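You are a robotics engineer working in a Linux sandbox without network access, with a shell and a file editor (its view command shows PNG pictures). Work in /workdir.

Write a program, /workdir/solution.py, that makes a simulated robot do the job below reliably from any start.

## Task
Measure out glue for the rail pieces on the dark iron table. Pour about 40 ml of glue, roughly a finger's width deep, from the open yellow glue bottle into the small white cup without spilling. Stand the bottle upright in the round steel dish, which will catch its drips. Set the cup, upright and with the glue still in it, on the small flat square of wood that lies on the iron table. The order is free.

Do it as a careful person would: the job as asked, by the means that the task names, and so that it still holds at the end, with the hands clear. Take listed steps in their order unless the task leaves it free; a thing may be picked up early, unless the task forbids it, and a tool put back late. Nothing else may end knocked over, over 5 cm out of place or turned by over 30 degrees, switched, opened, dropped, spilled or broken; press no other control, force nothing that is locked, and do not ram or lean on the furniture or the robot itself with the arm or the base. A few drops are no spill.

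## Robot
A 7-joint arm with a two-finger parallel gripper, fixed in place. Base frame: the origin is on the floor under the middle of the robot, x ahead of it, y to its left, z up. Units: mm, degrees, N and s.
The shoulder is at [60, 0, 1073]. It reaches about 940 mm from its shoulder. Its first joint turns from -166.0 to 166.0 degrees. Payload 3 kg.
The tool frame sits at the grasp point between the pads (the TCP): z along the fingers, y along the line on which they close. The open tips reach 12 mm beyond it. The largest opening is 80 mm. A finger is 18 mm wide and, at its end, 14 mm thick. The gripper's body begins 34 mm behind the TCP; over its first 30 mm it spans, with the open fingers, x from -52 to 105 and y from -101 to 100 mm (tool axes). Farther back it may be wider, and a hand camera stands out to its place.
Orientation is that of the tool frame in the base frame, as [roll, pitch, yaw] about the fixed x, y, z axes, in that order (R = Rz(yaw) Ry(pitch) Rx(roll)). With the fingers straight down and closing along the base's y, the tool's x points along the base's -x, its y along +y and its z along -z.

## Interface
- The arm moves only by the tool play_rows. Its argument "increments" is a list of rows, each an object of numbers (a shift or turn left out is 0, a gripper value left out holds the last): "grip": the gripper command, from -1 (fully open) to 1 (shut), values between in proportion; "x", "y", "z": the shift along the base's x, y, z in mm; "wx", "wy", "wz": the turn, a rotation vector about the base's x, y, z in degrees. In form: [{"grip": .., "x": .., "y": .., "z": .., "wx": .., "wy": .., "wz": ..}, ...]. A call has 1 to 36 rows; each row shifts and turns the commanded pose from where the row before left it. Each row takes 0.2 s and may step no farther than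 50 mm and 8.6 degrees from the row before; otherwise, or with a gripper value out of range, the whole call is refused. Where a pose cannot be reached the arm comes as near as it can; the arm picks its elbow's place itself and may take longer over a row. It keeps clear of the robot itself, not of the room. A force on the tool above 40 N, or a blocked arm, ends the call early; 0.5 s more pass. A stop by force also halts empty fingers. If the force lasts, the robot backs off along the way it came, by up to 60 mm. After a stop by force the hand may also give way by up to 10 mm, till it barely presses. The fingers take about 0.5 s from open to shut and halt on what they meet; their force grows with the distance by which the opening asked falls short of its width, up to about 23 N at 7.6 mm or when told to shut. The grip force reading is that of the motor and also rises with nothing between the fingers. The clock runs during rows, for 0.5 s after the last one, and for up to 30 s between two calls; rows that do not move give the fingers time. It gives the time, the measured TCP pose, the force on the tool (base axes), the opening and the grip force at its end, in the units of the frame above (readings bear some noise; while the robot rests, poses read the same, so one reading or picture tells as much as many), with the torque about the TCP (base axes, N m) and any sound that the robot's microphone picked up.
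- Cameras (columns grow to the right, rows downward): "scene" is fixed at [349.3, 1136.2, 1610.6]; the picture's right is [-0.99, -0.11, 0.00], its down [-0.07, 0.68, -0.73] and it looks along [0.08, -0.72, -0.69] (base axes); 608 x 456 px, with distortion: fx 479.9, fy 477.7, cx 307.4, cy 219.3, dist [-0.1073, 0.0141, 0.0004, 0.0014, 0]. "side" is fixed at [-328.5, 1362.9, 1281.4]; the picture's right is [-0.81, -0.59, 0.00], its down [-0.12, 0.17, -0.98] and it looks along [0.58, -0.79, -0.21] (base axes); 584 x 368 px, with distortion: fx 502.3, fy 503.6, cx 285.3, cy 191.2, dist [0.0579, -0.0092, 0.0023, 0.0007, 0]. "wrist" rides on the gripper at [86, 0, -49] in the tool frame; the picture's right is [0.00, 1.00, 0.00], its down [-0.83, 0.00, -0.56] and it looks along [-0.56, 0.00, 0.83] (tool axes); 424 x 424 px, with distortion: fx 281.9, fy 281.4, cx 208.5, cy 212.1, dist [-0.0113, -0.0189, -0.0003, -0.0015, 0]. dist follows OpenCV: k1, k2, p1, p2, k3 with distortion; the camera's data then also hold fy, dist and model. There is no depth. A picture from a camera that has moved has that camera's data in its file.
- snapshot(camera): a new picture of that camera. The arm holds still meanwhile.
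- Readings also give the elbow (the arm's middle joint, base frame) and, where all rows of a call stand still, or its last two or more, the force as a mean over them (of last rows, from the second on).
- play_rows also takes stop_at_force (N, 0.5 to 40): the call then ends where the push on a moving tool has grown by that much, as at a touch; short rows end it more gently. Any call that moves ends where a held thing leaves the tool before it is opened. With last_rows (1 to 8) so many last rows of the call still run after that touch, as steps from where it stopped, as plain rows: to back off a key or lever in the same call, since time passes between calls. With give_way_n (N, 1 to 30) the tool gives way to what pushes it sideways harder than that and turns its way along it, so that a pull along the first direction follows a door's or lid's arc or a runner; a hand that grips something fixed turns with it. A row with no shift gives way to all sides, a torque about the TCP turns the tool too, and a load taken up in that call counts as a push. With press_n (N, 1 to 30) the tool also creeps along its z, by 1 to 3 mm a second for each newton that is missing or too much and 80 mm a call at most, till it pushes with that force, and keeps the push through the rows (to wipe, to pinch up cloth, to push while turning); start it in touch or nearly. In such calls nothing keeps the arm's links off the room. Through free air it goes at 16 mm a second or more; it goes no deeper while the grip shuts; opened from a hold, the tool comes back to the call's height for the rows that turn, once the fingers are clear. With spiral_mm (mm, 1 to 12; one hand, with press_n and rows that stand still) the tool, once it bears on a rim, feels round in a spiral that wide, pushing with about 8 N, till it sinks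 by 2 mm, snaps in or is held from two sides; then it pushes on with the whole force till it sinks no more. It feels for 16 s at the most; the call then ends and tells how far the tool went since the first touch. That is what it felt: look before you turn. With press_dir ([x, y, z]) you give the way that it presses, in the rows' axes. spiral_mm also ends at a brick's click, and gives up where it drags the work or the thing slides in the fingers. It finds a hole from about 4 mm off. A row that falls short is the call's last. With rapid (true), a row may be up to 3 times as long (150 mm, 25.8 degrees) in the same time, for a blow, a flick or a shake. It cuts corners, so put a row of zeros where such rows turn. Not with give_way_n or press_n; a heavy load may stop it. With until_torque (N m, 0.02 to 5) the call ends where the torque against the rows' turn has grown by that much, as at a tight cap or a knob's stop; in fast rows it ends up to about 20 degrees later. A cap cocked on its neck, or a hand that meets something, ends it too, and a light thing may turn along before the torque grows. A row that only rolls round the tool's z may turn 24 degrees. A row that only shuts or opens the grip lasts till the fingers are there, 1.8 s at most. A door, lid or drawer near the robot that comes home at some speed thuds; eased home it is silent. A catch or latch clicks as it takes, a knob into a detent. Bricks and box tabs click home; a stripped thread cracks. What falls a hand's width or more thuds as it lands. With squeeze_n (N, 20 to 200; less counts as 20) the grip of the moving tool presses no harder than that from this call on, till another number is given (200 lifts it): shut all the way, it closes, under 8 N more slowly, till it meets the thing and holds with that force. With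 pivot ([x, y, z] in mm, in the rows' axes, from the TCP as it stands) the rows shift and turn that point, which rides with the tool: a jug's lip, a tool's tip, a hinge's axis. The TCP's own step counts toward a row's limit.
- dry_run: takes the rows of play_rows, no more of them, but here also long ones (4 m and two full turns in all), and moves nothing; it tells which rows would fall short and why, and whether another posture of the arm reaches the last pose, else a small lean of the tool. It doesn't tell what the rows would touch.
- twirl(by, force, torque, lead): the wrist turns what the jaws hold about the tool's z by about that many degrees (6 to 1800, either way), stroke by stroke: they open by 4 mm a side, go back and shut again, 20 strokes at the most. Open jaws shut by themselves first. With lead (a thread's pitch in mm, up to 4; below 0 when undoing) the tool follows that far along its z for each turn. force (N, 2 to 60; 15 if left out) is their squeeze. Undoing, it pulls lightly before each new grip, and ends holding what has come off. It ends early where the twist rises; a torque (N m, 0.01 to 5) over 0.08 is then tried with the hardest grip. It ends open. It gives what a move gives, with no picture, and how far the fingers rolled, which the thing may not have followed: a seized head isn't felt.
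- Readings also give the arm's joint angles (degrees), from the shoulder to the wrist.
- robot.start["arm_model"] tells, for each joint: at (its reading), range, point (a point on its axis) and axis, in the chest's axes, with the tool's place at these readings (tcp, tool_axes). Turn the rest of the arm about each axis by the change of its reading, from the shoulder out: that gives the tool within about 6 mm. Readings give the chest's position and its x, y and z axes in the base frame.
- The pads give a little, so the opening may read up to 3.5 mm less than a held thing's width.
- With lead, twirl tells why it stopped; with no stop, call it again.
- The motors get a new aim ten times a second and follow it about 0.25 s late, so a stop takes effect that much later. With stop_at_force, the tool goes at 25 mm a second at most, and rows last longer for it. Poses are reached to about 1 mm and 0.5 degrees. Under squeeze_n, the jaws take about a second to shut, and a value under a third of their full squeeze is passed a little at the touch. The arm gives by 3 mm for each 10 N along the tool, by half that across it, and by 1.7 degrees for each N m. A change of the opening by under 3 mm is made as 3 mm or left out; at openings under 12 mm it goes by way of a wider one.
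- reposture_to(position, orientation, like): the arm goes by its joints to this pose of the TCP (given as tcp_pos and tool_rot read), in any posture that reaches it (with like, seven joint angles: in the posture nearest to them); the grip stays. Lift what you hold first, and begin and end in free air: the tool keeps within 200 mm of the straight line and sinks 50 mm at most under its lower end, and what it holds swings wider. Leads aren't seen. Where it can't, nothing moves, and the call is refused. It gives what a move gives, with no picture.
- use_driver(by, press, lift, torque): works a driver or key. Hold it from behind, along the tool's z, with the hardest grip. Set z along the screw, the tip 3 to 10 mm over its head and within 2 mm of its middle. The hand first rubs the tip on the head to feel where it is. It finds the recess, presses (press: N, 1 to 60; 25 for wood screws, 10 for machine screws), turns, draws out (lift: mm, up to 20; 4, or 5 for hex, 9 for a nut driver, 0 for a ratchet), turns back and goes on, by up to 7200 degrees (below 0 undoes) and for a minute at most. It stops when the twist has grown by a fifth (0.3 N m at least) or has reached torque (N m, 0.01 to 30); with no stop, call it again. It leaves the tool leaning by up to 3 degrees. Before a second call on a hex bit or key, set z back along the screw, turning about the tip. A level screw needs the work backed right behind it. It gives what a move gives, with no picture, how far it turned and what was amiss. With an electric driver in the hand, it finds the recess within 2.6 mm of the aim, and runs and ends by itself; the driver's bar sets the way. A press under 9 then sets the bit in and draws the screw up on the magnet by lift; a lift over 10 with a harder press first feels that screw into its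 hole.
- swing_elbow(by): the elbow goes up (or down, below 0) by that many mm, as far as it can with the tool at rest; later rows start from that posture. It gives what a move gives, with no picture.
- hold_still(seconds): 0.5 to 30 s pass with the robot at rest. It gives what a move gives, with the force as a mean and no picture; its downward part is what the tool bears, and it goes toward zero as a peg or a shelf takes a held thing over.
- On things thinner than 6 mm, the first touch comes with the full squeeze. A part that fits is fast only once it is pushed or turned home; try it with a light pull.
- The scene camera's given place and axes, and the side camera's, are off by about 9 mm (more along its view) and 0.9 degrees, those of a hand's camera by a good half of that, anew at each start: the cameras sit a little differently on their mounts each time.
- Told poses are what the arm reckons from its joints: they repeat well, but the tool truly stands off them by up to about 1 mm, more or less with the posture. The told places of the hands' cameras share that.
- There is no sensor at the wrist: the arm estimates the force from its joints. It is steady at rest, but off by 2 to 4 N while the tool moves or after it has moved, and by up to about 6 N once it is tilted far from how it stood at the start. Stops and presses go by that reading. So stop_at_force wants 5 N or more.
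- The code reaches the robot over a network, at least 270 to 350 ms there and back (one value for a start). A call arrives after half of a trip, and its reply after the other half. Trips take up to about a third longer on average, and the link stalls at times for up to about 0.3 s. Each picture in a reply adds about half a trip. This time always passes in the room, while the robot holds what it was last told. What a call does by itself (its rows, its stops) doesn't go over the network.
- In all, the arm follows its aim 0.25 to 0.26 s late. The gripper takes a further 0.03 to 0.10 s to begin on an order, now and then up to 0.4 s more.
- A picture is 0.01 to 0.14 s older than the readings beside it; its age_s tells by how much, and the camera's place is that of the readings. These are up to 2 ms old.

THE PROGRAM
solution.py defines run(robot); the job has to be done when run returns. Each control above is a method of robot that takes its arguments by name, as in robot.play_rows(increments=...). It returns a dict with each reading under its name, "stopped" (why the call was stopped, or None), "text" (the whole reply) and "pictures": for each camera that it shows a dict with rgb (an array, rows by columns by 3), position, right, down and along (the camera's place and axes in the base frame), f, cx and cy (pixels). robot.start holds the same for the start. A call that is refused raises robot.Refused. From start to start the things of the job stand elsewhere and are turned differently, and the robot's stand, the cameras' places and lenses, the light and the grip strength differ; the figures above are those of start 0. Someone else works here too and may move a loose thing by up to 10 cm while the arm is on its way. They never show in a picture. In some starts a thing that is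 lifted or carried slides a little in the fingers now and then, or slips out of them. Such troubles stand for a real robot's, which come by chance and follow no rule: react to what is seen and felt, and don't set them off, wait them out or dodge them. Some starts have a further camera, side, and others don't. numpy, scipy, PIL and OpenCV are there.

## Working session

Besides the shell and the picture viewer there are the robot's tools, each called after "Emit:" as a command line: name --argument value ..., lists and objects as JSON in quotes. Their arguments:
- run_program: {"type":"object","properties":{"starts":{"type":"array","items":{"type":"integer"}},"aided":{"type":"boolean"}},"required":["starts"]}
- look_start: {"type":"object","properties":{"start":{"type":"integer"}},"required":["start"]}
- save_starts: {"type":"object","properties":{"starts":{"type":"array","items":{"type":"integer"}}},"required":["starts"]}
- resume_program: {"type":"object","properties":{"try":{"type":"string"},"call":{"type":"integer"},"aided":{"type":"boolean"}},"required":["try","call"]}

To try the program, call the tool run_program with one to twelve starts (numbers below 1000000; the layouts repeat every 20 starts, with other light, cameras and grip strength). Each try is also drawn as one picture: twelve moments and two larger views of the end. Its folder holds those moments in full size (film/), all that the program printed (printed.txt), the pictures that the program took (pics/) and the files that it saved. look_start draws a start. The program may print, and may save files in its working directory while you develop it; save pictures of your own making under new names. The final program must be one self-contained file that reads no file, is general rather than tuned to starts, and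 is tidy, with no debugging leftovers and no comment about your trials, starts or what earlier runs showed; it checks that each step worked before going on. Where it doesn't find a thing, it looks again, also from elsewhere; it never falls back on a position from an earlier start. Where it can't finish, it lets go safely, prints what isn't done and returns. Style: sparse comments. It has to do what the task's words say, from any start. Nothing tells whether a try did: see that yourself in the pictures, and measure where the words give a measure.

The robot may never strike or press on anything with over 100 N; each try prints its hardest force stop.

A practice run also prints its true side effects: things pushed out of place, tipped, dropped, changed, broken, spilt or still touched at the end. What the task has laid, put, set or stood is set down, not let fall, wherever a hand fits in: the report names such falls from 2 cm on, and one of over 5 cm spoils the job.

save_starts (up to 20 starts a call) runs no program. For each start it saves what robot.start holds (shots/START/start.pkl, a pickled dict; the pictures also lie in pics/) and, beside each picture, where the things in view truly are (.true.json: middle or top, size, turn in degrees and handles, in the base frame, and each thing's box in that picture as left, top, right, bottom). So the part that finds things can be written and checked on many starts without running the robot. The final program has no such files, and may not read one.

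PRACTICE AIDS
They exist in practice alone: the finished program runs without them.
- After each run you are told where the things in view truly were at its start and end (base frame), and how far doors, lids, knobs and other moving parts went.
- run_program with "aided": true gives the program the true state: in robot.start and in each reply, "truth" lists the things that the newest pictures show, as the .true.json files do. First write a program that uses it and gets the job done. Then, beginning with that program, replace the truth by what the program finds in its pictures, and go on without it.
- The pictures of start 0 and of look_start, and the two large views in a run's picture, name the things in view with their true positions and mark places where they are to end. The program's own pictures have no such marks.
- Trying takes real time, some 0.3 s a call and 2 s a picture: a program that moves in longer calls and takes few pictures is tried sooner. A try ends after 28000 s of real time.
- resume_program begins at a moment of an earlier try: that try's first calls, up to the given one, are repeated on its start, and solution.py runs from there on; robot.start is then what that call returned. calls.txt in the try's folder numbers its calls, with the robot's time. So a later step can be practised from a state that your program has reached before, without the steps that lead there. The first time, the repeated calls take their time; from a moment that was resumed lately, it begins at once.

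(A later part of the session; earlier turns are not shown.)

View /workdir/runs/049_start3018/film.png

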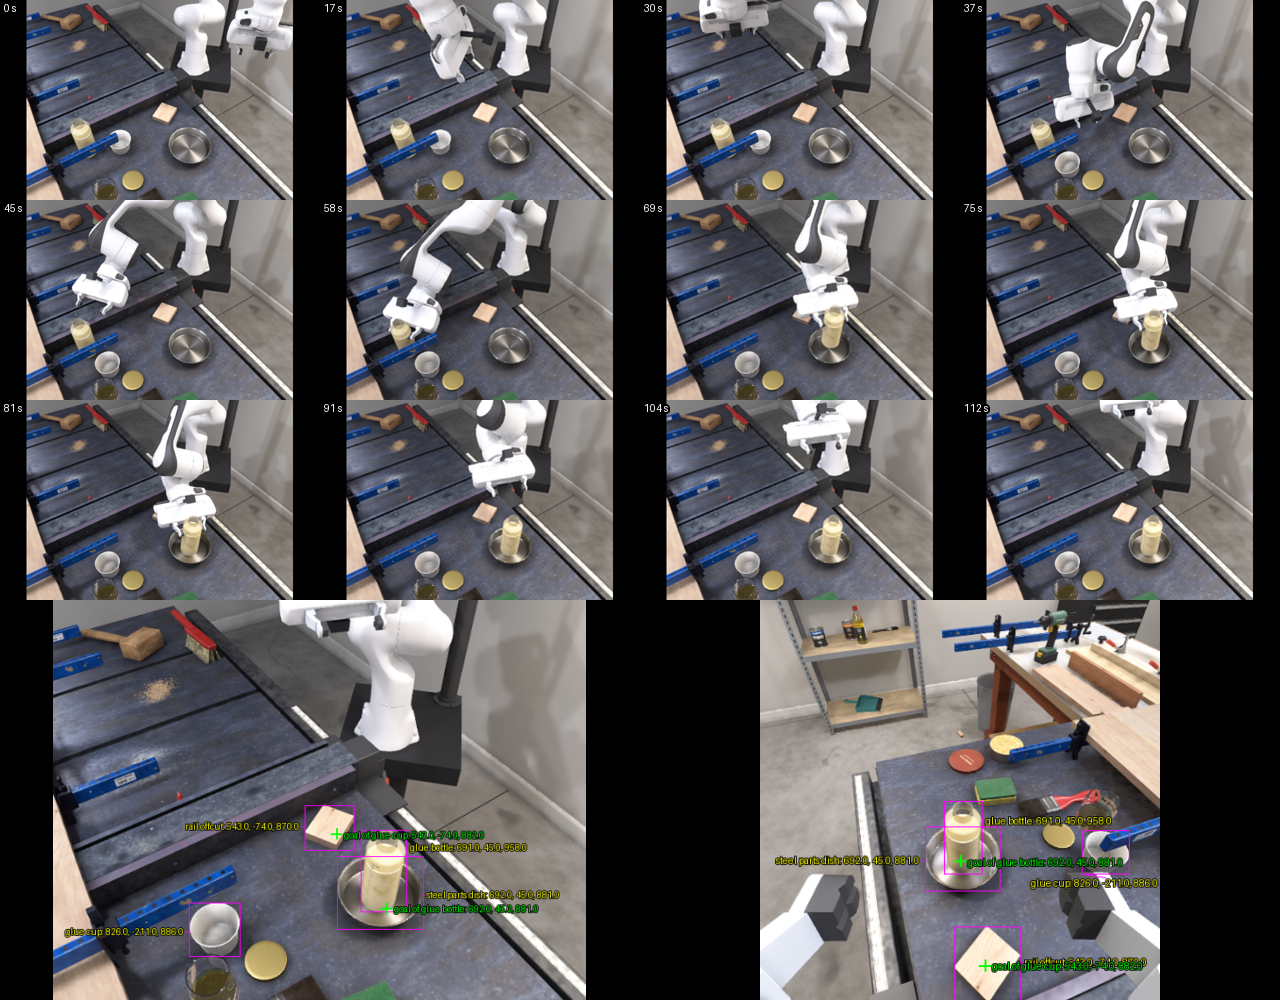

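```bash
cd /workdir && cat src/a_model.py src/b_see.py
```

```text
"""Sets the cup on the wooden square, pours 40 ml of glue into it and stands the bottle in the dish.

Units are mm and degrees. A pose is [x, y, z, heading, lean, pitch] of the TCP: pitch 0 has the
fingers level and the camera on top, pitch 90 has them straight down.
"""
import contextlib
import copy
import itertools
from typing import Callable, NamedTuple

import cv2
import numpy as np
from scipy import ndimage
from scipy.optimize import least_squares
from scipy.spatial.transform import Rotation

TABLE = 860.0
BOTTLE_R, BOTTLE_H, SHOULDER_H, NECK_H, NECK_R = 32.0, 168.0, 135.0, 148.0, 16.0
CUP_R, CUP_FOOT_R, CUP_H, CUP_FLOOR, CUP_WALL = 41.1, 31.4, 52.5, 2.5, 1.0
DISH_R, DISH_H, DISH_FLOOR_R, DISH_FLOOR = 75.0, 41.5, 62.0, 14.0
JAR_R, JAR_H = 36.0, 86.0
WOOD_L, WOOD_W, WOOD_H = 85.0, 70.0, 19.5
GRIP_PITCH, GRIP_BACK, GRIP_HEIGHT, HIGHEST_GRIP = 14.0, 3.0, 100.0, 119.0  # on the bottle
CUP_OPENING, FULL_OPENING = 40.0, 80.0
WANTED_ML = 40.0
PUDDLE_ML = 15.0  # thick glue needs this much to cover the floor of the cup
DRY_TILT = 50.0  # even a full bottle does not run at this tilt
POUR_STEPS = (55, 70, 85), (2.0, 1.3, 0.8)  # by tilt, the degrees of a step that keep the stream steady
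STEP_ML = (0, 40), (3.0, 7.0)  # by the glue poured so far, what such a step adds
STEP_ROWS = 9  # a step with its picture lasts as long as this many rows
AFTER_FLOW_ML = 6.5  # still arrives once the bottle is being tipped back
LEVEL_LAG = 2.5  # ml by which the level in the cup shows too little after a pour

# The saw's furniture as x, y and z ranges, from where the fence crosses the table's front edge.
FURNITURE = np.array([
    [(-75, 1100), (-1100, 714), (700, TABLE)],  # table and front rail
    [(0, 760), (-59, 59), (800, 922)],  # fence
    [(-85, 0), (-38, 38), (800, 924)],
    [(575, 1100), (-1000, 620), (922, 947)],  # clamped panel
    [(352, 1200), (201, 215), (975, 1009)],  # clamp bars, each with its jaw
    [(540, 588), (182, 234), (922, 1045)],
    [(352, 1200), (-627, -613), (975, 1009)],
    [(540, 588), (-646, -594), (922, 1045)],
    [(352, 560), (-211, -197), (888, 922)],
    [(540, 580), (-230, -178), (860, 970)],
    [(352, 560), (556, 570), (888, 922)],
    [(540, 580), (537, 589), (860, 970)],
], float)

MAST = (-160.0, 168.0, 0.0, 1600.0)  # the axis of the mast on the robot's own stand, as a cylinder
ROUND_THE_MAST = np.array([  # postures that lead from behind it to the front
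    (35, -60, 65, 110, 45, 100, 85), (100, -75, 65, 110, 25, 90, 55),
    (90, -80, -10, 105, 20, 90, 40), (20, -20, 0, 115, 0, 85, 20),
], float)

CAMERA_AT, CAMERA_ALONG = np.array([86.0, 0.0, -49.0]), np.array([-0.56, 0.0, 0.83])
UP = np.array([0.0, 0.0, 1.0])
LEVEL_TOOL = np.array([[0.0, 0.0, 1.0], [0.0, -1.0, 0.0], [1.0, 0.0, 0.0]])


class Trouble(Exception):
    """A step did not work."""


class Blocked(Trouble):
    """No safe move was found."""


class Gone(Trouble):
    """A thing is nowhere to be seen."""


def unit(angle):
    a = np.radians(angle)
    return np.stack([np.cos(a), np.sin(a), 0 * a], -1)


def yaw_matrix(angle):
    return Rotation.from_euler("z", angle, degrees=True).as_matrix()


def swing_matrix(angle):
    return Rotation.from_euler("y", angle, degrees=True).as_matrix()


def wrap(angle):
    return (angle + 180) % 360 - 180


def norm(v):
    return np.linalg.norm(v, axis=-1)


def bearing(v):
    return np.degrees(np.arctan2(v[..., 1], v[..., 0]))


def axes_of(pose):
    angles = np.asarray(pose, float)[..., 3:]
    turn = Rotation.from_euler("ZXY", angles.reshape(-1, 3), degrees=True).as_matrix()
    return (turn @ LEVEL_TOOL).reshape(angles.shape[:-1] + (3, 3))


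def pose_of(position, axes):
    return np.r_[position, Rotation.from_matrix(axes @ LEVEL_TOOL.T).as_euler("ZXY", degrees=True)]


def raised(pose, by):
    pose = np.array(pose, float)
    pose[..., 2] += by
    return pose


def between(poses, counts):
    """Poses along a polyline, with a given number of steps on each leg."""
    legs = [np.linspace(a, b, n + 1, axis=-2)[..., 1:, :] for a, b, n in zip(poses, poses[1:], counts)]
    return np.concatenate(legs, -2)


def hand_balls(opening):
    """Spheres (x, y, z, radius) that cover the hand, in the tool frame."""
    balls = [(0, y, -56, 22) for y in np.linspace(-80, 80, 9)]
    balls += [(0, y, -94, 32) for y in np.linspace(-72, 72, 6)]
    balls += [(-35, y, z, 20) for y in (-7, 7) for z in (-58, -80)]
    balls += [(97, 0, -65, 24), (70, 0, -80, 10), (50, 0, -92, 12), (0, 75, -128, 16), (-43, -43, -122, 28)]
    for side in (-1, 1):
        balls += [(0, side * (opening / 2 + out), z, r)
                  for out, z, r in ((7, 4, 9), (8, -6, 10), (15, -20, 11), (17, -32, 11))]
    return np.array(balls, float)


def ring_balls(radius, height, ball, count=10):
    centres = (radius - ball) * unit(np.arange(count) * 360 / count) + height * UP
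    return np.c_[centres, np.full(count, ball)]


BOTTLE_BALLS = np.r_[[(0, 0, h, BOTTLE_R) for h in (32, 52, 72, 92, 112)], ring_balls(BOTTLE_R + 1, 4, 5),
                     ring_balls(BOTTLE_R + 1, SHOULDER_H - 3, 5), ring_balls(NECK_R + 1, BOTTLE_H - 3, 4, 6)]
CUP_BALLS = np.r_[[(0, 0, 30, 30)], ring_balls(CUP_FOOT_R + 1, 4, 5), ring_balls(CUP_R + 2, CUP_H - 5, 6)]


def carried(balls, position, axes):
    centres = balls[:, :3] @ np.swapaxes(axes, -1, -2) + position[..., None, :]
    return np.concatenate([centres, np.broadcast_to(balls[:, 3:], centres.shape[:-1] + (1,))], -1)


class Arm:
    """Kinematics for many postures at once."""

    def __init__(self, start):
        model, chest = start["arm_model"], np.array(start["chest position"])
        self.at, self.limits = np.array(model["at"]), np.array(model["range"])
        self.points = np.array(model["point"]) + chest
        self.axes = np.array(model["axis"]) / norm(np.array(model["axis"]))[:, None]
        self.tcp = np.array(model["tcp"]) + chest
        self.tool = Rotation.from_matrix(np.array(model["tool_axes"]).T).as_matrix()
        self.shoulder = self.points[0]
        self.cross = np.array([np.cross(np.eye(3), axis) for axis in self.axes])

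    def forward(self, q):
        a = np.radians(q - self.at)[..., None, None]
        turns = np.eye(3) + np.sin(a) * self.cross + (1 - np.cos(a)) * (self.cross @ self.cross)
        frame, shift = np.broadcast_to(np.eye(3), q.shape[:-1] + (3, 3)), 0.0
        points, axes = [], []
        for i in range(7):
            points.append(frame @ self.points[i] + shift)
            axes.append(frame @ self.axes[i])
            frame = frame @ turns[..., i, :, :]
            shift = points[-1] - frame @ self.points[i]
        return frame @ self.tcp + shift, frame @ self.tool, np.stack(points, -2), np.stack(axes, -2)

    def solve(self, q, poses, rounds):
        """The nearest postures that reach the poses, and by how many mm they miss."""
        goal = axes_of(poses)
        for _ in range(rounds):
            tcp, tool, points, axes = self.forward(q)
            turn = Rotation.from_matrix(goal @ np.swapaxes(tool, 1, 2)).as_rotvec()
            error = np.c_[(poses[:, :3] - tcp) / 300, turn]
            jt = np.concatenate([np.cross(axes, tcp[:, None] - points) / 300, axes], -1)
            step = (jt @ np.linalg.solve(np.swapaxes(jt, 1, 2) @ jt + 1e-3 * np.eye(6), error[..., None]))[..., 0]
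            step /= np.maximum(1, np.abs(step).max(1, keepdims=True) / 0.3)
            q = np.clip(q + np.degrees(step), *self.limits.T)
        return q, 300 * norm(error)

    def follow(self, q, paths):
        q = np.broadcast_to(q, (len(paths), 7))
        postures, miss = [], 0
        for i in range(paths.shape[1]):
            q, error = self.solve(q, paths[:, i], 4)
            postures.append(q)
            miss = np.maximum(miss, error)
        return np.stack(postures, 1), miss

    def strain(self, q):
        """Zero for an easy posture; grows near a joint's end, a straight wrist or elbow or a locked shoulder."""
        room = np.minimum(q - self.limits[:, 0], self.limits[:, 1] - q)
        cost = (np.maximum(0, 1 - room / 22) ** 2).sum(-1) * 2
        cost += np.maximum(0, 1 - np.abs(q[..., 1]) / 18) * np.maximum(0, 50 - np.abs(np.abs(q[..., 2]) - 90)) / 22
        return cost + np.maximum(0, (30 - q[..., 5]) / 15) ** 2 + np.maximum(0, (45 - q[..., 3]) / 9) ** 2

    def behind_mast(self, q):
        line = np.r_[[self.shoulder[:2]], self.balls(q)[:, :2]]
        return wrap(np.diff(bearing(line - MAST[:2]))).sum() < -90

    def balls(self, q):
        _, _, points, axes = self.forward(q)
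        wrist, fore, hinge, along = points[..., 4, :], axes[..., 4, :], axes[..., 5, :], axes[..., 6, :]
        head = points[..., 6, :] - 107 * along
        spheres = [(wrist - back * fore + side * hinge, r) for back, side, r in (
            (384, 0, 65), (330, 0, 58), (270, 0, 58), (200, 45, 52), (140, 75, 42), (70, 85, 42),
            (0, 78, 56), (0, 20, 52), (0, -22, 52))]
        spheres += [((wrist + head) / 2, 50)] + [(head + d * along, 48) for d in (-38, 0, 38, 68)]
        return np.stack([np.concatenate([c, np.full(c.shape[:-1] + (1,), r)], -1) for c, r in spheres], -2)


class Room:
    """The furniture, placed in the base frame, and upright cylinders (x, y, radius, top)."""

    def __init__(self, origin, yaw):
        self.origin, self.yaw, self.frame = np.r_[origin[:2], 0.0], yaw, yaw_matrix(yaw)

    def to_base(self, points):
        return np.asarray(points, float) @ self.frame.T + self.origin

    def to_table(self, points):
        return (np.asarray(points, float) - self.origin) @ self.frame

    def overhead_bars(self):
        return [self.to_base(grid((x[0] - 3, 600), y + (-3, 3), z + (-3, 3))) for x, y, z in FURNITURE[[4, 6]]]

    def clearance(self, balls, cylinders, table=True):
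        """The least gap of each set of spheres (the last axis but one) to anything."""
        centres, radii = balls[..., :3].astype(np.float32), balls[..., 3].astype(np.float32)
        local = self.to_table(centres).astype(np.float32)
        gap = np.full(radii.shape, 1e3, np.float32)
        flat = local.reshape(-1, 3)
        boxes = FURNITURE[0 if table else 1:].astype(np.float32)
        for box in boxes[((boxes[..., 0] < flat.max(0) + 110) & (boxes[..., 1] > flat.min(0) - 110)).all(1)]:
            out = [np.maximum(np.maximum(low - local[..., i], local[..., i] - high), 0)
                   for i, (low, high) in enumerate(box)]
            gap = np.minimum(gap, np.sqrt(out[0] ** 2 + out[1] ** 2 + out[2] ** 2))
        for x, y, radius, top in cylinders:
            out = np.maximum(np.hypot(centres[..., 0] - x, centres[..., 1] - y) - radius, 0)
            gap = np.minimum(gap, np.hypot(out, np.maximum(centres[..., 2] - top, 0)))
        return (gap - radii).min(-1)


class View:
    """An undistorted picture with its camera."""

    def __init__(self, picture):
        self.axes = Rotation.from_matrix(np.c_[picture["right"], picture["down"], picture["along"]]).as_matrix()
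        self.position = np.array(picture["position"], float)
        self.lens = np.array([[picture["f"], 0, picture["cx"]],
                              [0, picture.get("fy", picture["f"]), picture["cy"]], [0, 0, 1]])
        size = picture["rgb"].shape[1::-1]
        u, v = cv2.initUndistortRectifyMap(self.lens, np.array(picture.get("dist", [0.0] * 5)), None, self.lens,
                                           size, cv2.CV_32FC1)
        self.rgb = cv2.remap(picture["rgb"], u, v, cv2.INTER_CUBIC)
        self.seen = ((u > 1) & (v > 1) & (u < size[0] - 2) & (v < size[1] - 2)).astype(np.uint8)
        self.channels = {}

    def corrected(self, mount):
        """The view with its camera shifted (mm) and turned (degrees) in its own axes."""
        view = copy.copy(self)
        view.position = self.position + self.axes @ mount[:3]
        view.axes = self.axes @ Rotation.from_rotvec(mount[3:], degrees=True).as_matrix()
        return view

    def without(self, solids):
        """The view less what these convex sets of points cover."""
        view = copy.copy(self)
        view.seen, view.channels = self.seen.copy(), {}
        for points in solids:
            pixels = self.project(points)
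            pixels = pixels[pixels[:, 0] != -9999]
            if len(pixels) > 2:
                cv2.fillConvexPoly(view.seen, cv2.convexHull(np.int32(pixels)), 0)
        return view

    def project(self, points):
        p = (points - self.position).astype(np.float32) @ (self.axes @ self.lens.T).astype(np.float32)
        return np.where(p[..., 2:] > 5, p[..., :2] / np.maximum(p[..., 2:], 5), np.float32(-9999))

    def pixel_at(self, point):
        """The size of a pixel there, in mm."""
        return min(norm(point - self.position) / self.lens[0, 0], 2.5)

    def rays(self, pixels):
        rays = np.c_[pixels, np.ones(len(pixels))] @ np.linalg.inv(self.lens).T @ self.axes.T
        return rays / norm(rays)[:, None]

    def channel(self, name):
        if name not in self.channels:
            r, g, b = np.moveaxis(cv2.GaussianBlur(self.rgb.astype(np.float32), (0, 0), 0.6), -1, 0) + 15
            self.channels[name] = np.where(self.seen, {
                "bright": lambda: np.log(r + g + b),
                "white": lambda: np.log(np.minimum(np.minimum(r, g), b)),
                "red": lambda: np.log(r),
                "warm": lambda: np.log(r / b),
                "yellow": lambda: np.log(g / b),
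                "green": lambda: np.log(g / r),
                "blue": lambda: np.clip(np.log(b / r), 0.45, 1.0),
            }[name](), np.float32(np.nan))
        return self.channels[name]

    def sample(self, name, points):
        """The channel's values where the points appear; NaN for those out of sight."""
        pixels = self.project(points).reshape(-1, points.shape[-2], 2)
        values = [cv2.remap(self.channel(name), part, None, cv2.INTER_LINEAR, borderValue=np.nan)
                  for part in np.array_split(pixels, len(pixels) // 30000 + 1)]
        return np.concatenate(values).reshape(points.shape[:-1])

    def step(self, name, inside, outside, full):
        """How much higher the channel is inside an outline than outside, levelling off near full."""
        return np.tanh((self.sample(name, inside) - self.sample(name, outside)) / full)


def placed(points, guesses):
    """The points as each guess (x, y, z, turn) would put them."""
    return points @ np.swapaxes(yaw_matrix(guesses[:, 3]), 1, 2) + guesses[:, None, :3]


def circle(radius, z, count=32):
    return radius * unit(np.arange(count) * 360 / count) + z * UP


def ball_solids(balls):
    around = grid(*[(-1, 0, 1)] * 3)
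    return balls[:, None, :3] + 1.1 * balls[:, None, 3:] * around / np.maximum(norm(around), 1)[:, None]


def grid(*ranges):
    return np.stack(np.meshgrid(*ranges, indexing="ij"), -1).reshape(-1, len(ranges)).astype(float)


def rate(outline, views, guesses, blur, least=0.5):
    """The mean evidence for each guess; too little of its outline in sight counts against it."""
    scores = []
    for part in np.array_split(guesses, len(guesses) // 4000 + 1):
        evidence = np.stack([outline(view, part, max(blur, 2 * view.pixel_at(part[0, :3]))) for view in views], 1)
        count = np.maximum(np.isfinite(evidence).sum((1, 2)), least * evidence.shape[2] * len(views) ** 0.5)
        scores.append(np.nansum(evidence, (1, 2)) / count)
    return np.concatenate(scores)


def climb(outline, views, guess, steps, blurs, least=0.5):
    """Moves a guess to where it rates best, in steps that shrink with the blur."""
    around = grid(*[np.array([0, -1, 1, -2, 2]) * step if step else [0] for step in steps])
    for blur in blurs:
        for _ in range(6):
            guesses = guess + around * blur / 3
            scores = rate(outline, views, guesses, blur, least)
            guess = guesses[scores.argmax()]
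            if scores.argmax() == 0:
                break
    return guess, scores.max()


def search(outline, views, guesses, steps, blurs, least=0.5):
    """The best place for an outline among rough guesses, and its rating."""
    scores = rate(outline, views, guesses, blurs[0], least)
    found = []
    for _ in range(5):
        if scores.max() > 0.5 * max([score for _, score in found], default=-2):
            best = guesses[scores.argmax()]
            found.append(climb(outline, views, best, steps, blurs, least))
            scores[norm(guesses[:, :2] - best[:2]) < 4 * blurs[0]] = -2
    return max(found, key=lambda item: item[1])


def line(a, b, count):
    return np.linspace(a, b, count, dtype=float)


def rough_furniture(view, guesses, blur):
    """The blue clamp bars, the panel's edge and the white scale, as seen from afar."""
    x, y = np.eye(3)[:2]
    bars = np.concatenate([line((375, box[1].mean(), box[2].mean()), (min(box[0, 1], 900) - 35, box[1].mean(),
                                box[2].mean()), 10 if box[0, 1] > 900 else 5) for box in FURNITURE[4::2]])
    panel, scale = line((575, -500, 947), (575, 550, 947), 14), line((-50, 160, 856), (-50, 660, 856), 8)
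    pairs = [("blue", bars, bars + 70 * y, 0.3), ("blue", bars, bars - 70 * y, 0.3),
             ("warm", panel + 1.5 * blur * x, panel - (25 + 1.5 * blur) * x, 0.2),
             ("white", scale, scale + 28 * x, 0.8), ("white", scale, scale - 28 * x, 0.8)]
    return np.concatenate([view.step(name, placed(a, guesses), placed(b, guesses), full)
                           for name, a, b, full in pairs], -1)


def furniture_outline(view, guesses, blur):
    x, y = np.eye(3)[:2] * blur
    panel, front = line((575, -300, 947), (575, 550, 947), 30), line((0, 150, TABLE), (0, 690, TABLE), 20)
    bar, fence = line((360, 208, 1009), (520, 208, 1009), 12), line((20, 59, 922), (550, 59, 922), 20)
    side = np.sign((view.position - placed(bar[:1], guesses)[0, 0]) @ unit(guesses[0, 3] + 90))
    bar = bar - (0, 7 * side, 0)
    pairs = [("red", panel + x, panel - x, 0.6), ("bright", front + x, front - x, 0.6),
             ("blue", bar + side * y, bar - side * y, 0.3), ("red", fence - y, fence + y, 0.4)]
    return np.concatenate([view.step(name, placed(a, guesses), placed(b, guesses), full)
                           for name, a, b, full in pairs], -1)


def find_room(views):
    span = np.arange(-500, 501, 25)
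    guess, score = search(rough_furniture, views, grid(span, span, [0], np.arange(-180, 180, 4)), (1, 1, 0, 0.15),
                          (20, 10, 5), least=1)
    return Room(guess[:2], guess[3]), score


def refine_room(room, views):
    guess, _ = climb(furniture_outline, views, np.r_[room.origin, room.yaw], (1, 1, 0, 0.15), (12, 6, 3, 2))
    return Room(guess[:2], guess[3])


def calibrate(views):
    """How the wrist camera really sits, from points matched between views and the table's height."""
    sift = cv2.SIFT_create(contrastThreshold=0.012)
    features = [sift.detectAndCompute(cv2.cvtColor(view.rgb, cv2.COLOR_RGB2GRAY),
                                      cv2.erode(view.seen, np.ones((9, 9)))) for view in views]
    index, rays = [], []
    for pair in itertools.combinations([i for i, (keys, _) in enumerate(features) if len(keys) > 20], 2):
        matches = [(a.queryIdx, a.trainIdx) for a, b in cv2.BFMatcher().knnMatch(
            features[pair[0]][1], features[pair[1]][1], k=2) if a.distance < 0.78 * b.distance]
        if len(matches) > 8:
            index += [pair] * len(matches)
            rays.append(np.stack([views[i].rays(np.array([features[i][0][k].pt for k in keys]) - 0.25) @ views[i].axes
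                                  for i, keys in zip(pair, zip(*matches))], 1))
    if len(index) < 60:
        return np.zeros(6)
    index, rays = np.array(index), np.concatenate(rays)
    axes, places = np.array([view.axes for view in views])[index], np.array([view.position for view in views])[index]

    def crossing(mount):
        origins = places + axes @ mount[:3]
        turned = rays @ Rotation.from_rotvec(mount[3:], degrees=True).as_matrix().T
        a, b = np.einsum("nkij,nkj->kni", axes, turned)
        normal, base = np.cross(a, b), origins[:, 1] - origins[:, 0]
        sine = norm(normal) + 1e-6
        depth = (np.cross(base, b) * normal).sum(1) / sine ** 2
        pixels = (base * normal).sum(1) / sine / (np.abs(depth) + 100) * views[0].lens[0, 0]
        return pixels, (origins[:, 0, 2] + depth * a[:, 2] - TABLE) * sine

    def residuals(mount, matched, flat):
        pixels, height = crossing(mount)
        return np.r_[pixels[matched], 0.7 * height[flat], mount / (6, 6, 6, 0.7, 0.7, 0.7)]

    mount = np.zeros(6)
    for off, above in ((10, 6), (3, 3), (1.5, 1.5)):
        pixels, height = crossing(mount)
        matched = np.abs(pixels) < off
        mount = least_squares(residuals, mount, args=(matched, matched & (np.abs(height) < above)),
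                              loss="cauchy", f_scale=0.6).x
    return mount
```

```bash
cd /workdir && cat src/bb_things.py src/c_plan.py src/d_move.py src/e_grasp.py
```

```text
def ring(guesses, radius, height, blur, count=32):
    """Points just inside and just outside a level circle."""
    return [guesses[:, None, :3] + circle(radius + side * blur, height, count) for side in (-1, 1)]


def silhouette(view, feet, blur, low, high, counts, axes=np.eye(3)):
    """Points just inside and outside the edge of a cone between two (radius, height) circles.

    counts tells how many lie on the low circle's near arc, on each flank and on the high one's far arc.
    """
    eye = ((view.position - feet[:, None, :3]) @ axes)[:, 0]
    widening = (high[0] - low[0]) * (eye[:, 2] - low[1]) / (high[1] - low[1])
    flank = np.degrees(np.arccos(np.clip((low[0] + widening) / (norm(eye[:, :2]) + 1e-6), -1, 1)))[:, None]
    near, up, far = [(np.arange(count) + 0.5) / max(count, 1) for count in counts]
    angles = np.c_[flank * (2 * near - 1), flank + 0 * up, -flank + 0 * up, flank + (360 - 2 * flank) * far]
    along = np.r_[0 * near, up, up, 1 + 0 * far]
    outward = unit(bearing(eye)[:, None] + angles)
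    outward[(flank < 15) & (along < 1)] = np.nan
    radius, height = [np.interp(along, (0, 1), ends)[:, None] for ends in zip(low, high)]
    return [feet[:, None, :3] + ((radius + side * blur) * outward + height * UP) @ np.swapaxes(axes, -1, -2)
            for side in (-1, 1)]


def cup_outline(view, guesses, blur):
    inside, outside = ring(guesses, CUP_R, CUP_H, blur)
    rim = view.step("white", inside, outside, 0.4) - np.clip(6 * view.sample("warm", inside) - 0.8, 0, 1)
    glue = np.where(guesses[:, 2:3] > TABLE + 5, view.step("yellow", inside, outside, 0.25), -2)
    wall = view.step("red", *silhouette(view, guesses, blur, (CUP_FOOT_R, 0), (CUP_R, CUP_H), (6, 3, 0)), 0.3)
    return np.c_[np.maximum(rim, glue), wall]


def rim_outline(view, guesses, blur):
    """From close by the cup's rim is a bright line."""
    rim, outside = ring(guesses, CUP_R - 0.6, CUP_H, 0, 72)[0], ring(guesses, CUP_R, CUP_H, blur, 72)[1]
    return view.step("white", rim, outside, 0.2)


def bottle_outline(view, guesses, blur):
    body = silhouette(view, guesses, blur, (BOTTLE_R, 2), (BOTTLE_R, SHOULDER_H), (8, 11, 8))
    neck = silhouette(view, guesses, min(blur, 6), (NECK_R, NECK_H), (NECK_R, BOTTLE_H), (0, 1, 6))
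    inside, outside = np.concatenate([body, neck], 2)
    evidence = view.step("yellow", inside, outside, 0.15) - np.clip(6 * view.sample("green", inside) - 0.7, 0, 1.5)
    return evidence * np.where(guesses[:, 2:3] > TABLE + 5, 1.4, 1)  # the dish mirrors the yellow and dulls the edge


def jar_outline(view, guesses, blur):
    """The dark amber oil in a glass jar, the one other tall thing on the table."""
    edge = silhouette(view, guesses, blur, (JAR_R - 3, 8), (JAR_R - 3, 0.55 * JAR_H), (10, 4, 10))
    amber = np.minimum(view.step("yellow", *edge, 0.2), 2 - 5 * np.abs(view.sample("warm", edge[0]) - 0.42))
    return amber - np.clip(4 * view.step("red", *edge, 1) - 1.4, 0, 1.5)


def dish_outline(view, guesses, blur):
    inside, outside = ring(guesses, DISH_R, DISH_H, blur)
    lip = ring(guesses, DISH_R - blur / 4, DISH_H, 0)[0]
    rim = np.maximum(view.step("red", lip, outside, 0.4), view.step("warm", inside, outside, 0.15))
    floor = view.step("bright", *ring(guesses, DISH_FLOOR_R, DISH_FLOOR, blur, 16), 0.4)
    return np.c_[rim, floor]


def wood_outline(view, guesses, blur):
    normals = np.repeat(unit(np.arange(4) * 90.0), 8, 0)
    half = np.array([WOOD_L, WOOD_W, 0]) / 2
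    edge = (normals + np.cross(UP, normals) * np.tile(np.linspace(-0.85, 0.85, 8), 4)[:, None]) * half
    top = placed(edge + WOOD_H * UP, guesses)
    outward = placed(normals, guesses) - guesses[:, None, :3]
    lowest = top - WOOD_H * UP * (((view.position - top) * outward).sum(-1, keepdims=True) > 0)
    inside, outside = top - blur * outward, lowest + blur * outward
    tint = np.clip(5 * view.sample("yellow", inside) - 1.2, 0, 1) + np.clip(-8 * view.sample("warm", inside), 0, 1)
    return view.step("white", inside, outside, 0.4) - tint


def fit_rim(view, cup):
    """The cup's place to a fraction of a mm, from its rim's edge; None unless that is seen near cup."""
    spokes = np.stack([circle(radius, CUP_H, 120) for radius in CUP_R + np.arange(-6, 6, 0.15)], 1) + cup
    fall = -ndimage.gaussian_filter1d(view.sample("white", spokes), 3, axis=1, order=1)
    clear = np.isfinite(fall).all(1) & (np.nan_to_num(fall).max(1) > 0.012)
    if clear.sum() < 16:
        return None
    rays = spokes[clear, fall[clear].argmax(1)] - view.position

    def residuals(place):
        rim = view.position + rays * (place[2] + CUP_H - view.position[2]) / rays[:, 2:]
        return np.r_[norm(rim[:, :2] - place[:2]) - CUP_R, 0.3 * (place[2] - cup[2])]

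    fit = least_squares(residuals, least_squares(residuals, cup, loss="soft_l1").x, loss="cauchy", f_scale=0.3)
    return fit.x if (np.abs(fit.fun) < 0.6).sum() > max(14, 0.5 * clear.sum()) else None


def cup_inner_radius(height):
    return CUP_FOOT_R - CUP_WALL + (CUP_R - CUP_FOOT_R) * height / CUP_H


def volume_at(level):
    low, high = cup_inner_radius(CUP_FLOOR), cup_inner_radius(level)
    return np.pi * (level - CUP_FLOOR) * (low ** 2 + low * high + high ** 2) / 3000


def glue_volume(view, cup):
    """The ml of glue in the cup, from where the yellow meets its wall or else from the puddle's size."""
    def colours(radii, heights, channel="yellow"):
        points = np.stack([circle(radius, height, 90) for radius, height in np.broadcast(radii, heights)])
        eye = view.position - cup
        at_rim = points + (eye - points) * (CUP_H - points[..., 2:]) / (eye[2] - points[..., 2:])
        return np.where(norm(at_rim[..., :2]) < CUP_R - 2.5, view.sample(channel, cup + points), np.nan)

    def medians(rows):
        return np.array([np.median(row[np.isfinite(row)]) if np.isfinite(row).sum() > 12 else np.nan for row in rows])

    levels, rings = np.arange(CUP_FLOOR - 4, CUP_H - 2, 0.25), 29 * np.linspace(0.02, 1, 20) ** 0.5
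    wall, floor = colours(cup_inner_radius(levels), levels), colours(rings, CUP_FLOOR)
    floor[colours(rings, CUP_FLOOR, "white") > np.log(250)] = np.nan  # overexposed, so of no known colour
    steps = medians(wall[:-20] - wall[20:])
    if np.isfinite(floor).mean() < 0.12 or np.isnan(steps[:80]).any():
        return None
    covered = (floor > np.nanmin(medians(wall[40:])) + 0.11).sum() / np.isfinite(floor).sum()
    if np.nanmax(steps) > 0.07 and covered > 0.15:
        falls = np.nan_to_num(medians(-ndimage.gaussian_filter1d(wall, 3, axis=0, order=1)))
        edge = np.nanargmax(steps) + falls[np.nanargmax(steps):][:21].argmax()
        return max(volume_at(levels[edge]), PUDDLE_ML * covered)
    return PUDDLE_ML * covered if covered < 0.9 else None


def held_outline(hold):
    """The outline of a bottle in the hand, for guesses of its mouth's place and its swing, in the tool frame."""
    def outline(view, guesses, blur):
        def lip(radius):
            return [feet[:, None] + circle(radius + out * blur / 3, BOTTLE_H, 36) @ np.swapaxes(axes, 1, 2)
                    for out in (-1, 1)]

        def contrasts(edges):
            return np.array([view.step("bright", *edges, 0.18), view.step("yellow", *edges, 0.09)])

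        axes = swing_matrix(guesses[:, 3]) @ hold.axes
        feet = guesses[:, :3] - BOTTLE_H * axes[..., 2]
        rim = np.maximum(np.abs(contrasts(lip(NECK_R))).max(0), -0.9 * view.step("bright", *lip(NECK_R - 1.2), 0.18))
        neck = silhouette(view, feet, blur / 2, (NECK_R, NECK_H + 6), (NECK_R, BOTTLE_H), (0, 2, 0), axes)
        body = silhouette(view, feet, 0.7 * blur, (BOTTLE_R, 100), (BOTTLE_R, SHOULDER_H), (0, 2, 36), axes)
        rays, to_mouth = (body[0] - view.position) @ axes, (guesses[:, None, :3] - view.position) @ axes
        behind_mouth = norm(rays * to_mouth[..., 2:] / rays[..., 2:] - to_mouth) < NECK_R
        evidence = np.c_[rim, np.abs(contrasts(neck)).max(0), np.where(behind_mouth, np.nan, contrasts(body).max(0))]
        off_pads = np.abs((feet * axes[..., 0]).sum(1) - GRIP_BACK)
        change = 0.005 * norm(guesses[:, :3] - hold.point(BOTTLE_H * UP)) + 0.004 * np.abs(guesses[:, 3])
        return evidence - (change + 0.01 * off_pads)[:, None]
    return outline


def fit_held(view, hold):
    """The mouth's place and the swing of a held bottle, which may have slid or swung between the pads."""
    slide, ahead, aside, swing = grid(np.arange(-24, 5, 1.5), np.arange(-3.6, 6.1, 1.2), (-1.2, 0, 1.2),
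                                      np.arange(-5, 16, 2.5)).T
    mouths = hold.point(BOTTLE_H * UP) + np.c_[ahead, aside, slide] @ hold.axes.T
    guesses = np.c_[(swing_matrix(swing) @ mouths[..., None])[..., 0], swing]
    scores = rate(held_outline(hold), [view], guesses, 2.5, 0.3)
    return max((climb(held_outline(hold), [view], guess, (0.7, 0.5, 0.7, 2), (2.5, 1.3), 0.3)
                for guess in guesses[np.argsort(-scores)[:18:6]]), key=lambda item: item[1])


def bare_flanks(view, mouth, axes):
    """How far the bottle's colour is lacking where its shoulder should hide the pads, from 0 to 1."""
    sides = (BOTTLE_R - 4) * unit(np.r_[70:111:5, 250:291:5]) + (SHOULDER_H - BOTTLE_H) * UP
    yellow, white = (view.sample(name, mouth + sides @ axes.T) for name in ("yellow", "white"))
    return np.nan_to_num(np.clip(1 - yellow / 0.08, 0, 1) * (white < np.log(200)), nan=0.5).mean()


class Hold:
    """How an upright thing sits in the hand: its foot and its axes in the tool frame."""

    def __init__(self, pose, foot, thing):
        tool = axes_of(pose)
        self.foot = (np.asarray(foot) - pose[:3]) @ tool
        self.axes = tool.T @ yaw_matrix(pose[3])
        self.lean, self.pitch, self.thing = pose[4], pose[5], thing
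        self.first_height = self.height

    @property
    def balls(self):
        return carried(self.thing.balls, self.foot, self.axes)

    @property
    def height(self):
        """How far over its foot the thing is gripped."""
        return -self.foot @ self.axes[:, 2]

    @property
    def slide(self):
        """How far the thing seems to have slid down since it was gripped."""
        return max(0.0, self.height - self.first_height)

    @property
    def dangling(self):
        """Whether the bottle hangs by the edge of its shoulder."""
        return self.height > SHOULDER_H - 5

    def point(self, point):
        return self.foot + self.axes @ point

    def pose_for(self, place, heading, tilt=0.0, point=(0, 0, 0)):
        """The tool pose that brings a point of the thing to a place, tipped forward by tilt."""
        heading, tilt = np.broadcast_arrays(np.asarray(heading, float), np.asarray(tilt, float))
        pose = np.stack([0 * tilt] * 3 + [heading, self.lean + 0 * tilt, self.pitch + tilt], -1)
        pose[..., :3] = place - axes_of(pose) @ self.point(point)
        return pose


def crowding(gap, wanted):
    """The cost of passing something closely; infinite for a touch."""
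    return np.where(gap < 2, np.inf, 3 * np.maximum(0, 1 - gap / wanted) ** 2)


class Planner:
    """Chooses among many ways to do a move the one that is clearest of things and of joint limits."""

    LEVELS = (0, 25, 40, 60, 85, 115, 150, 190, 250)

    def __init__(self, arm, room):
        self.arm, self.room = arm, room

    def hand_cost(self, paths, balls, cylinders, wanted=25, table=True):
        gap = self.room.clearance(carried(balls, paths[..., :3], axes_of(paths)), cylinders, table)
        return crowding(gap.min(-1), wanted)

    def arm_cost(self, q, paths, cylinders):
        postures, miss = self.arm.follow(q, paths)
        gap = self.room.clearance(self.arm.balls(postures), cylinders).min(-1)
        cost = crowding(gap - 5, 35) + self.arm.strain(postures).max(-1)
        return np.where(miss > 4, np.inf, cost), postures

    def freest(self, poses, balls, cylinders):
        """The first of these poses that is well clear of everything, or else the clearest."""
        gaps = self.room.clearance(carried(balls, poses[:, :3], axes_of(poses)), cylinders, table=False)
        return poses[np.minimum(gaps, 8).argmax()]

    def sidestep(self, pose, q, balls, cylinders):
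        """A pose close by from which the way up is free, if it is not so from this one; else None."""
        reach, heading, rise = grid((0, 20, 40, 60, 80), np.arange(0, 360, 15), (0, 20)).T
        outs = raised(np.tile(pose, (len(rise), 1)), rise)
        outs[:, :3] += reach[:, None] * unit(heading)
        paths = between([np.broadcast_to(pose, outs.shape), outs, raised(outs, 150)], (4, 12))
        cost = self.hand_cost(paths, balls, cylinders, 8, table=False) + reach / 60 - rise / 100
        cost += self.hand_cost(paths[:, 3:], balls, cylinders, 15, table=False)
        cost += self.arm_cost(q, paths, cylinders)[0]
        return outs[cost.argmin()] if np.isinf(cost[0]) and np.isfinite(cost.min()) else None

    def routes(self, start, q, goals, opening, cylinders, hold=None):
        """For each goal the cost, the corners and the last posture of the best way up, across and down."""
        ends = np.repeat(goals[:, None], 2, 1)
        turn = wrap(goals[:, 3] - start[3])
        ends[:, 0, 3], ends[:, 1, 3] = start[3] + turn, start[3] + turn - np.copysign(360, turn)
        ends = ends.reshape(-1, 6)
        hand = hand_balls(opening)
        best, ways = np.full(len(ends), np.inf), np.zeros((len(ends), 5, 6))
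        for level, detour in itertools.product(self.LEVELS, range(3)):
            cost = level / 150 + 0.15 * (detour > 0)
            todo = np.flatnonzero((best > cost) & (np.abs(ends[:, 3] - start[3]) < 260))
            if not len(todo):
                continue
            corners = np.stack(np.broadcast_arrays(start, start, start, ends[todo], ends[todo]), 1)
            corners[:, 1:4, 2] = np.maximum(corners[:, 1:4, 2], np.minimum(start[2], ends[todo, 2:3]) + level)
            corners[:, 2] = (corners[:, 1] + corners[:, 3]) / 2
            if detour:
                corners[:, 2] = corners[:, 2 * detour - 1] - np.r_[140 * unit(self.room.yaw), 0, 0, 0]
            steps = max(5, level // 15)
            paths = between(list(corners.swapaxes(0, 1)), (steps, *[(11, 11), (7, 17), (17, 7)][detour], steps))
            across = paths[:, steps - 1:-steps]
            cost += self.hand_cost(paths, hand, cylinders) + self.hand_cost(across, hand, cylinders) / 2
            if hold is not None:
                cost += self.hand_cost(paths, hold.balls, (), 10, table=False)
                cost += self.hand_cost(across, hold.balls, cylinders, hold.thing.berth)
            better = cost < best[todo]
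            best[todo[better]], ways[todo[better]] = cost[better], corners[better]
        last = np.zeros((len(ends), 7))
        good = np.flatnonzero(np.isfinite(best))
        if len(good):
            cost, postures = self.arm_cost(q, between(list(ways[good].swapaxes(0, 1)), (3, 16, 16, 3)), cylinders)
            best[good] += cost + np.abs(ends[good, 3] - start[3]) / 400
            last[good] = postures[:, -1]
        pick = 2 * np.arange(len(goals)) + best.reshape(-1, 2).argmin(1)
        return best[pick], ways[pick], last[pick]

    def repostures(self, q, tops, ways, opening, cylinders):
        """For each approach the cost and the joint angles of the best posture to take up above it."""
        seeds = np.array([[-0.6 * side * elbow, 30, side * elbow, 100, side * roll, bend, side * 50]
                          for side in (-1, 1) for elbow in (-45, 0, 45) for roll, bend in ((120, 40), (20, 100))])
        index = np.repeat(np.arange(len(ways)), len(seeds))
        seeds = np.tile(seeds, (len(ways), 1))
        seeds[:, 0] += bearing(ways[index, -1] - np.r_[self.arm.shoulder, 0, 0, 0])
        descents = np.linspace(ways[:, 0], tops, 7, axis=1)
        paths = np.concatenate([ways[:, ::-1], descents], 1)[index]
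        cost, postures = self.arm_cost(self.arm.solve(seeds, paths[:, 0], 30)[0], paths, cylinders)
        cost += self.hand_cost(descents, hand_balls(opening), cylinders, 16)[index] / 3
        swings = np.linspace(q, postures[:, -1], 14, axis=1)
        hand = carried(hand_balls(opening), *self.arm.forward(swings)[:2])
        balls = np.concatenate([hand, self.arm.balls(swings)], -2)
        cost += crowding(self.room.clearance(balls, cylinders).min(-1), 60) + norm(postures[:, -1] - q) / 800
        pick = cost.reshape(len(ways), -1).argmin(1) + np.searchsorted(index, np.arange(len(ways)))
        return cost[pick], postures[pick, -1]


class Mover:
    """Sends moves to the robot and keeps its latest readings."""

    def __init__(self, robot):
        self.robot, self.cramped = robot, False
        self.note(robot.start)
        self.aim = self.pose

    def note(self, reply):
        self.reply, self.width = reply, reply["width"]
        self.q = np.array(reply["joint angles"], float)
        self.pose = pose_of(reply["tcp_pos"], Rotation.from_euler("xyz", reply["tool_rot"], degrees=True).as_matrix())
        if reply["stopped"]:
            self.aim = self.pose
        return reply

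    def call(self, control, **arguments):
        try:
            return self.note(getattr(self.robot, control)(**arguments))
        except self.robot.Refused as refusal:
            raise Blocked(f"a move was refused: {refusal}") from refusal

    def play(self, poses, opening=None, **options):
        """One row for each pose. Tells whether all rows ran."""
        for first in range(0, len(poses), 36):
            chunk = np.array([self.aim, *poses[first:first + 36]])
            turns = Rotation.from_matrix(axes_of(chunk))
            steps = np.c_[np.diff(chunk[:, :3], axis=0), (turns[1:] * turns[:-1].inv()).as_rotvec(degrees=True)]
            rows = [dict(zip(("x", "y", "z", "wx", "wy", "wz"), map(float, step))) for step in steps]
            if opening is not None:
                rows[0]["grip"] = 1 - opening / 40
            if self.call("play_rows", increments=rows, **options)["stopped"]:
                return False
            if norm(self.pose[:3] - chunk[-1, :3]) > 12 or any(name.startswith("out of reach") for name in self.reply):
                self.aim, self.cramped = self.pose, True
                raise Blocked("a move fell short")
            self.aim = chunk[-1]
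        return True

    def eased(self, corners, step, turn):
        """Poses through the corners, slowing down at each of them."""
        corners = np.array(corners, float).reshape(-1, 6)
        corners[:, 3] += 360 * np.round((self.aim[3] - corners[0, 3]) / 360)
        if len(corners) > 3 and np.allclose(corners[2], (corners[1] + corners[3]) / 2):
            corners = np.delete(corners, 2, 0)
        poses = []
        for a, b in zip([self.aim, *corners], corners):
            length = max(norm(b[:3] - a[:3]) / step, np.abs(b[3:] - a[3:]).sum() / turn)
            if length > 0.15:
                count = int(np.ceil(length + 1.4))
                weights = np.minimum(1, 0.3 + 0.5 * np.minimum(np.arange(count), np.arange(count)[::-1]))
                weights = np.r_[weights, np.ones(max(0, int(np.ceil(length - weights.sum()))))]
                weights = np.r_[np.sort(weights)[::2], np.sort(weights)[1::2][::-1]]
                poses += [a + (b - a) * t for t in np.cumsum(weights) / weights.sum()]
        return poses or [corners[-1]]

    def go(self, corners, step=42.0, turn=7.5, **options):
        if not self.play(self.eased(corners, step, turn), **options):
            raise Trouble(f"a move was stopped: {self.reply['stopped']}")

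    def set_opening(self, opening):
        self.call("play_rows", increments=[{"grip": 1 - opening / 40}])

    def wait(self, seconds):
        self.call("hold_still", seconds=seconds)

    def reposture(self, pose, like):
        self.cramped = False
        rotation = Rotation.from_matrix(axes_of(pose)).as_euler("xyz", degrees=True)
        self.call("reposture_to", position=pose[:3].tolist(), orientation=rotation.tolist(), like=like.tolist())
        if self.reply["stopped"]:
            raise Trouble(f"a change of posture was stopped: {self.reply['stopped']}")
        self.aim = pose


LIP = np.array([NECK_R, 0, BOTTLE_H])
TILTS = np.arange(0.0, 96.0, 5.0)


def backed(poses, back, up=0.0):
    poses = raised(poses, up)
    poses[..., :3] -= back * axes_of(poses)[..., 2]
    return poses


def approaches(entries, poses):
    return np.linspace(entries, poses, 6, axis=1)


def out_of_cup(grips):
    return backed(grips, 44, np.interp(grips[..., 5], (34, 55), (12, 27)))


def cup_grips(cup, crowded):
    """Approaches that end pinching the cup's wall, one finger inside, and how little each is liked."""
    pitches = (103, 97, 91, 85, 78, 70, 62, 55, 48, 42, 34) if crowded else (85, 70, 55, 42, 34)
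    heading, side, pitch = grid(np.arange(0, 360, 4 if crowded else 8), (-1, 1), pitches).T
    depth, slope = np.interp(pitch, (34, 55), (8, 11))[:, None], (CUP_R - CUP_FOOT_R) / CUP_H
    grips = np.c_[cup + (CUP_R - 2.5 - slope * depth) * unit(heading + 90 * side) + (CUP_H - depth) * UP,
                  heading, -side * 0.8 * np.degrees(np.arctan(slope)), pitch]
    return approaches(out_of_cup(grips), grips), ((85 - pitch) / 45) ** 2


def bottle_grips(bottle, ahead, rise):
    """Approaches that end with the palm at the bottle's side, where it keeps the bottle from swinging."""
    turn, higher, steep = grid(np.arange(-90, 91, 3), np.unique(np.maximum((0, 5, 10), min(rise, 12))), (0, 1)).T
    grips = np.c_[bottle - GRIP_BACK * unit(ahead + turn) + (GRIP_HEIGHT + higher)[:, None] * UP,
                  ahead + turn, 0 * turn, GRIP_PITCH + 0 * turn]
    entries = np.where(steep[:, None], backed(grips, 65, 70), backed(grips, 80, 30))
    return approaches(entries, grips), higher / 10 + 0.3 * steep


def camera_poses(target, distances, headings, pitches):
    """Tool poses from which the wrist camera looks straight at a point."""
    distance, heading, pitch = grid(distances, headings, pitches).T
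    poses = np.c_[np.zeros((len(pitch), 3)), heading, 0 * pitch, pitch]
    poses[:, :3] = target - np.einsum("nij,nj->ni", axes_of(poses), CAMERA_AT + distance[:, None] * CAMERA_ALONG)
    return poses


def pour_lips(room, hold, cup, headings, cylinders):
    """For each heading where the bottle's lip is to be at TILTS, as low over the cup as is safe."""
    lips = cup + CUP_H * UP - np.interp(TILTS, (0, 45, 75), (75, 6, -6))[:, None] * unit(headings)[:, None]
    arcs = hold.pose_for(lips, headings[:, None], TILTS, LIP)
    balls = np.r_[hold.balls, hand_balls(2 * BOTTLE_R)]
    heights = np.full(arcs.shape[:2], 250.0)
    for height in range(244, 30, -6):
        trial = raised(arcs, height)
        gap = room.clearance(carried(balls, trial[..., :3], axes_of(trial)), cylinders)
        heights[(gap > np.interp(TILTS, (0, 30, 45, 60), (42, 36, 36, 17))) & (heights < height + 11)] = height
    return raised(lips, np.maximum.accumulate(heights[:, ::-1], 1)[:, ::-1])
```

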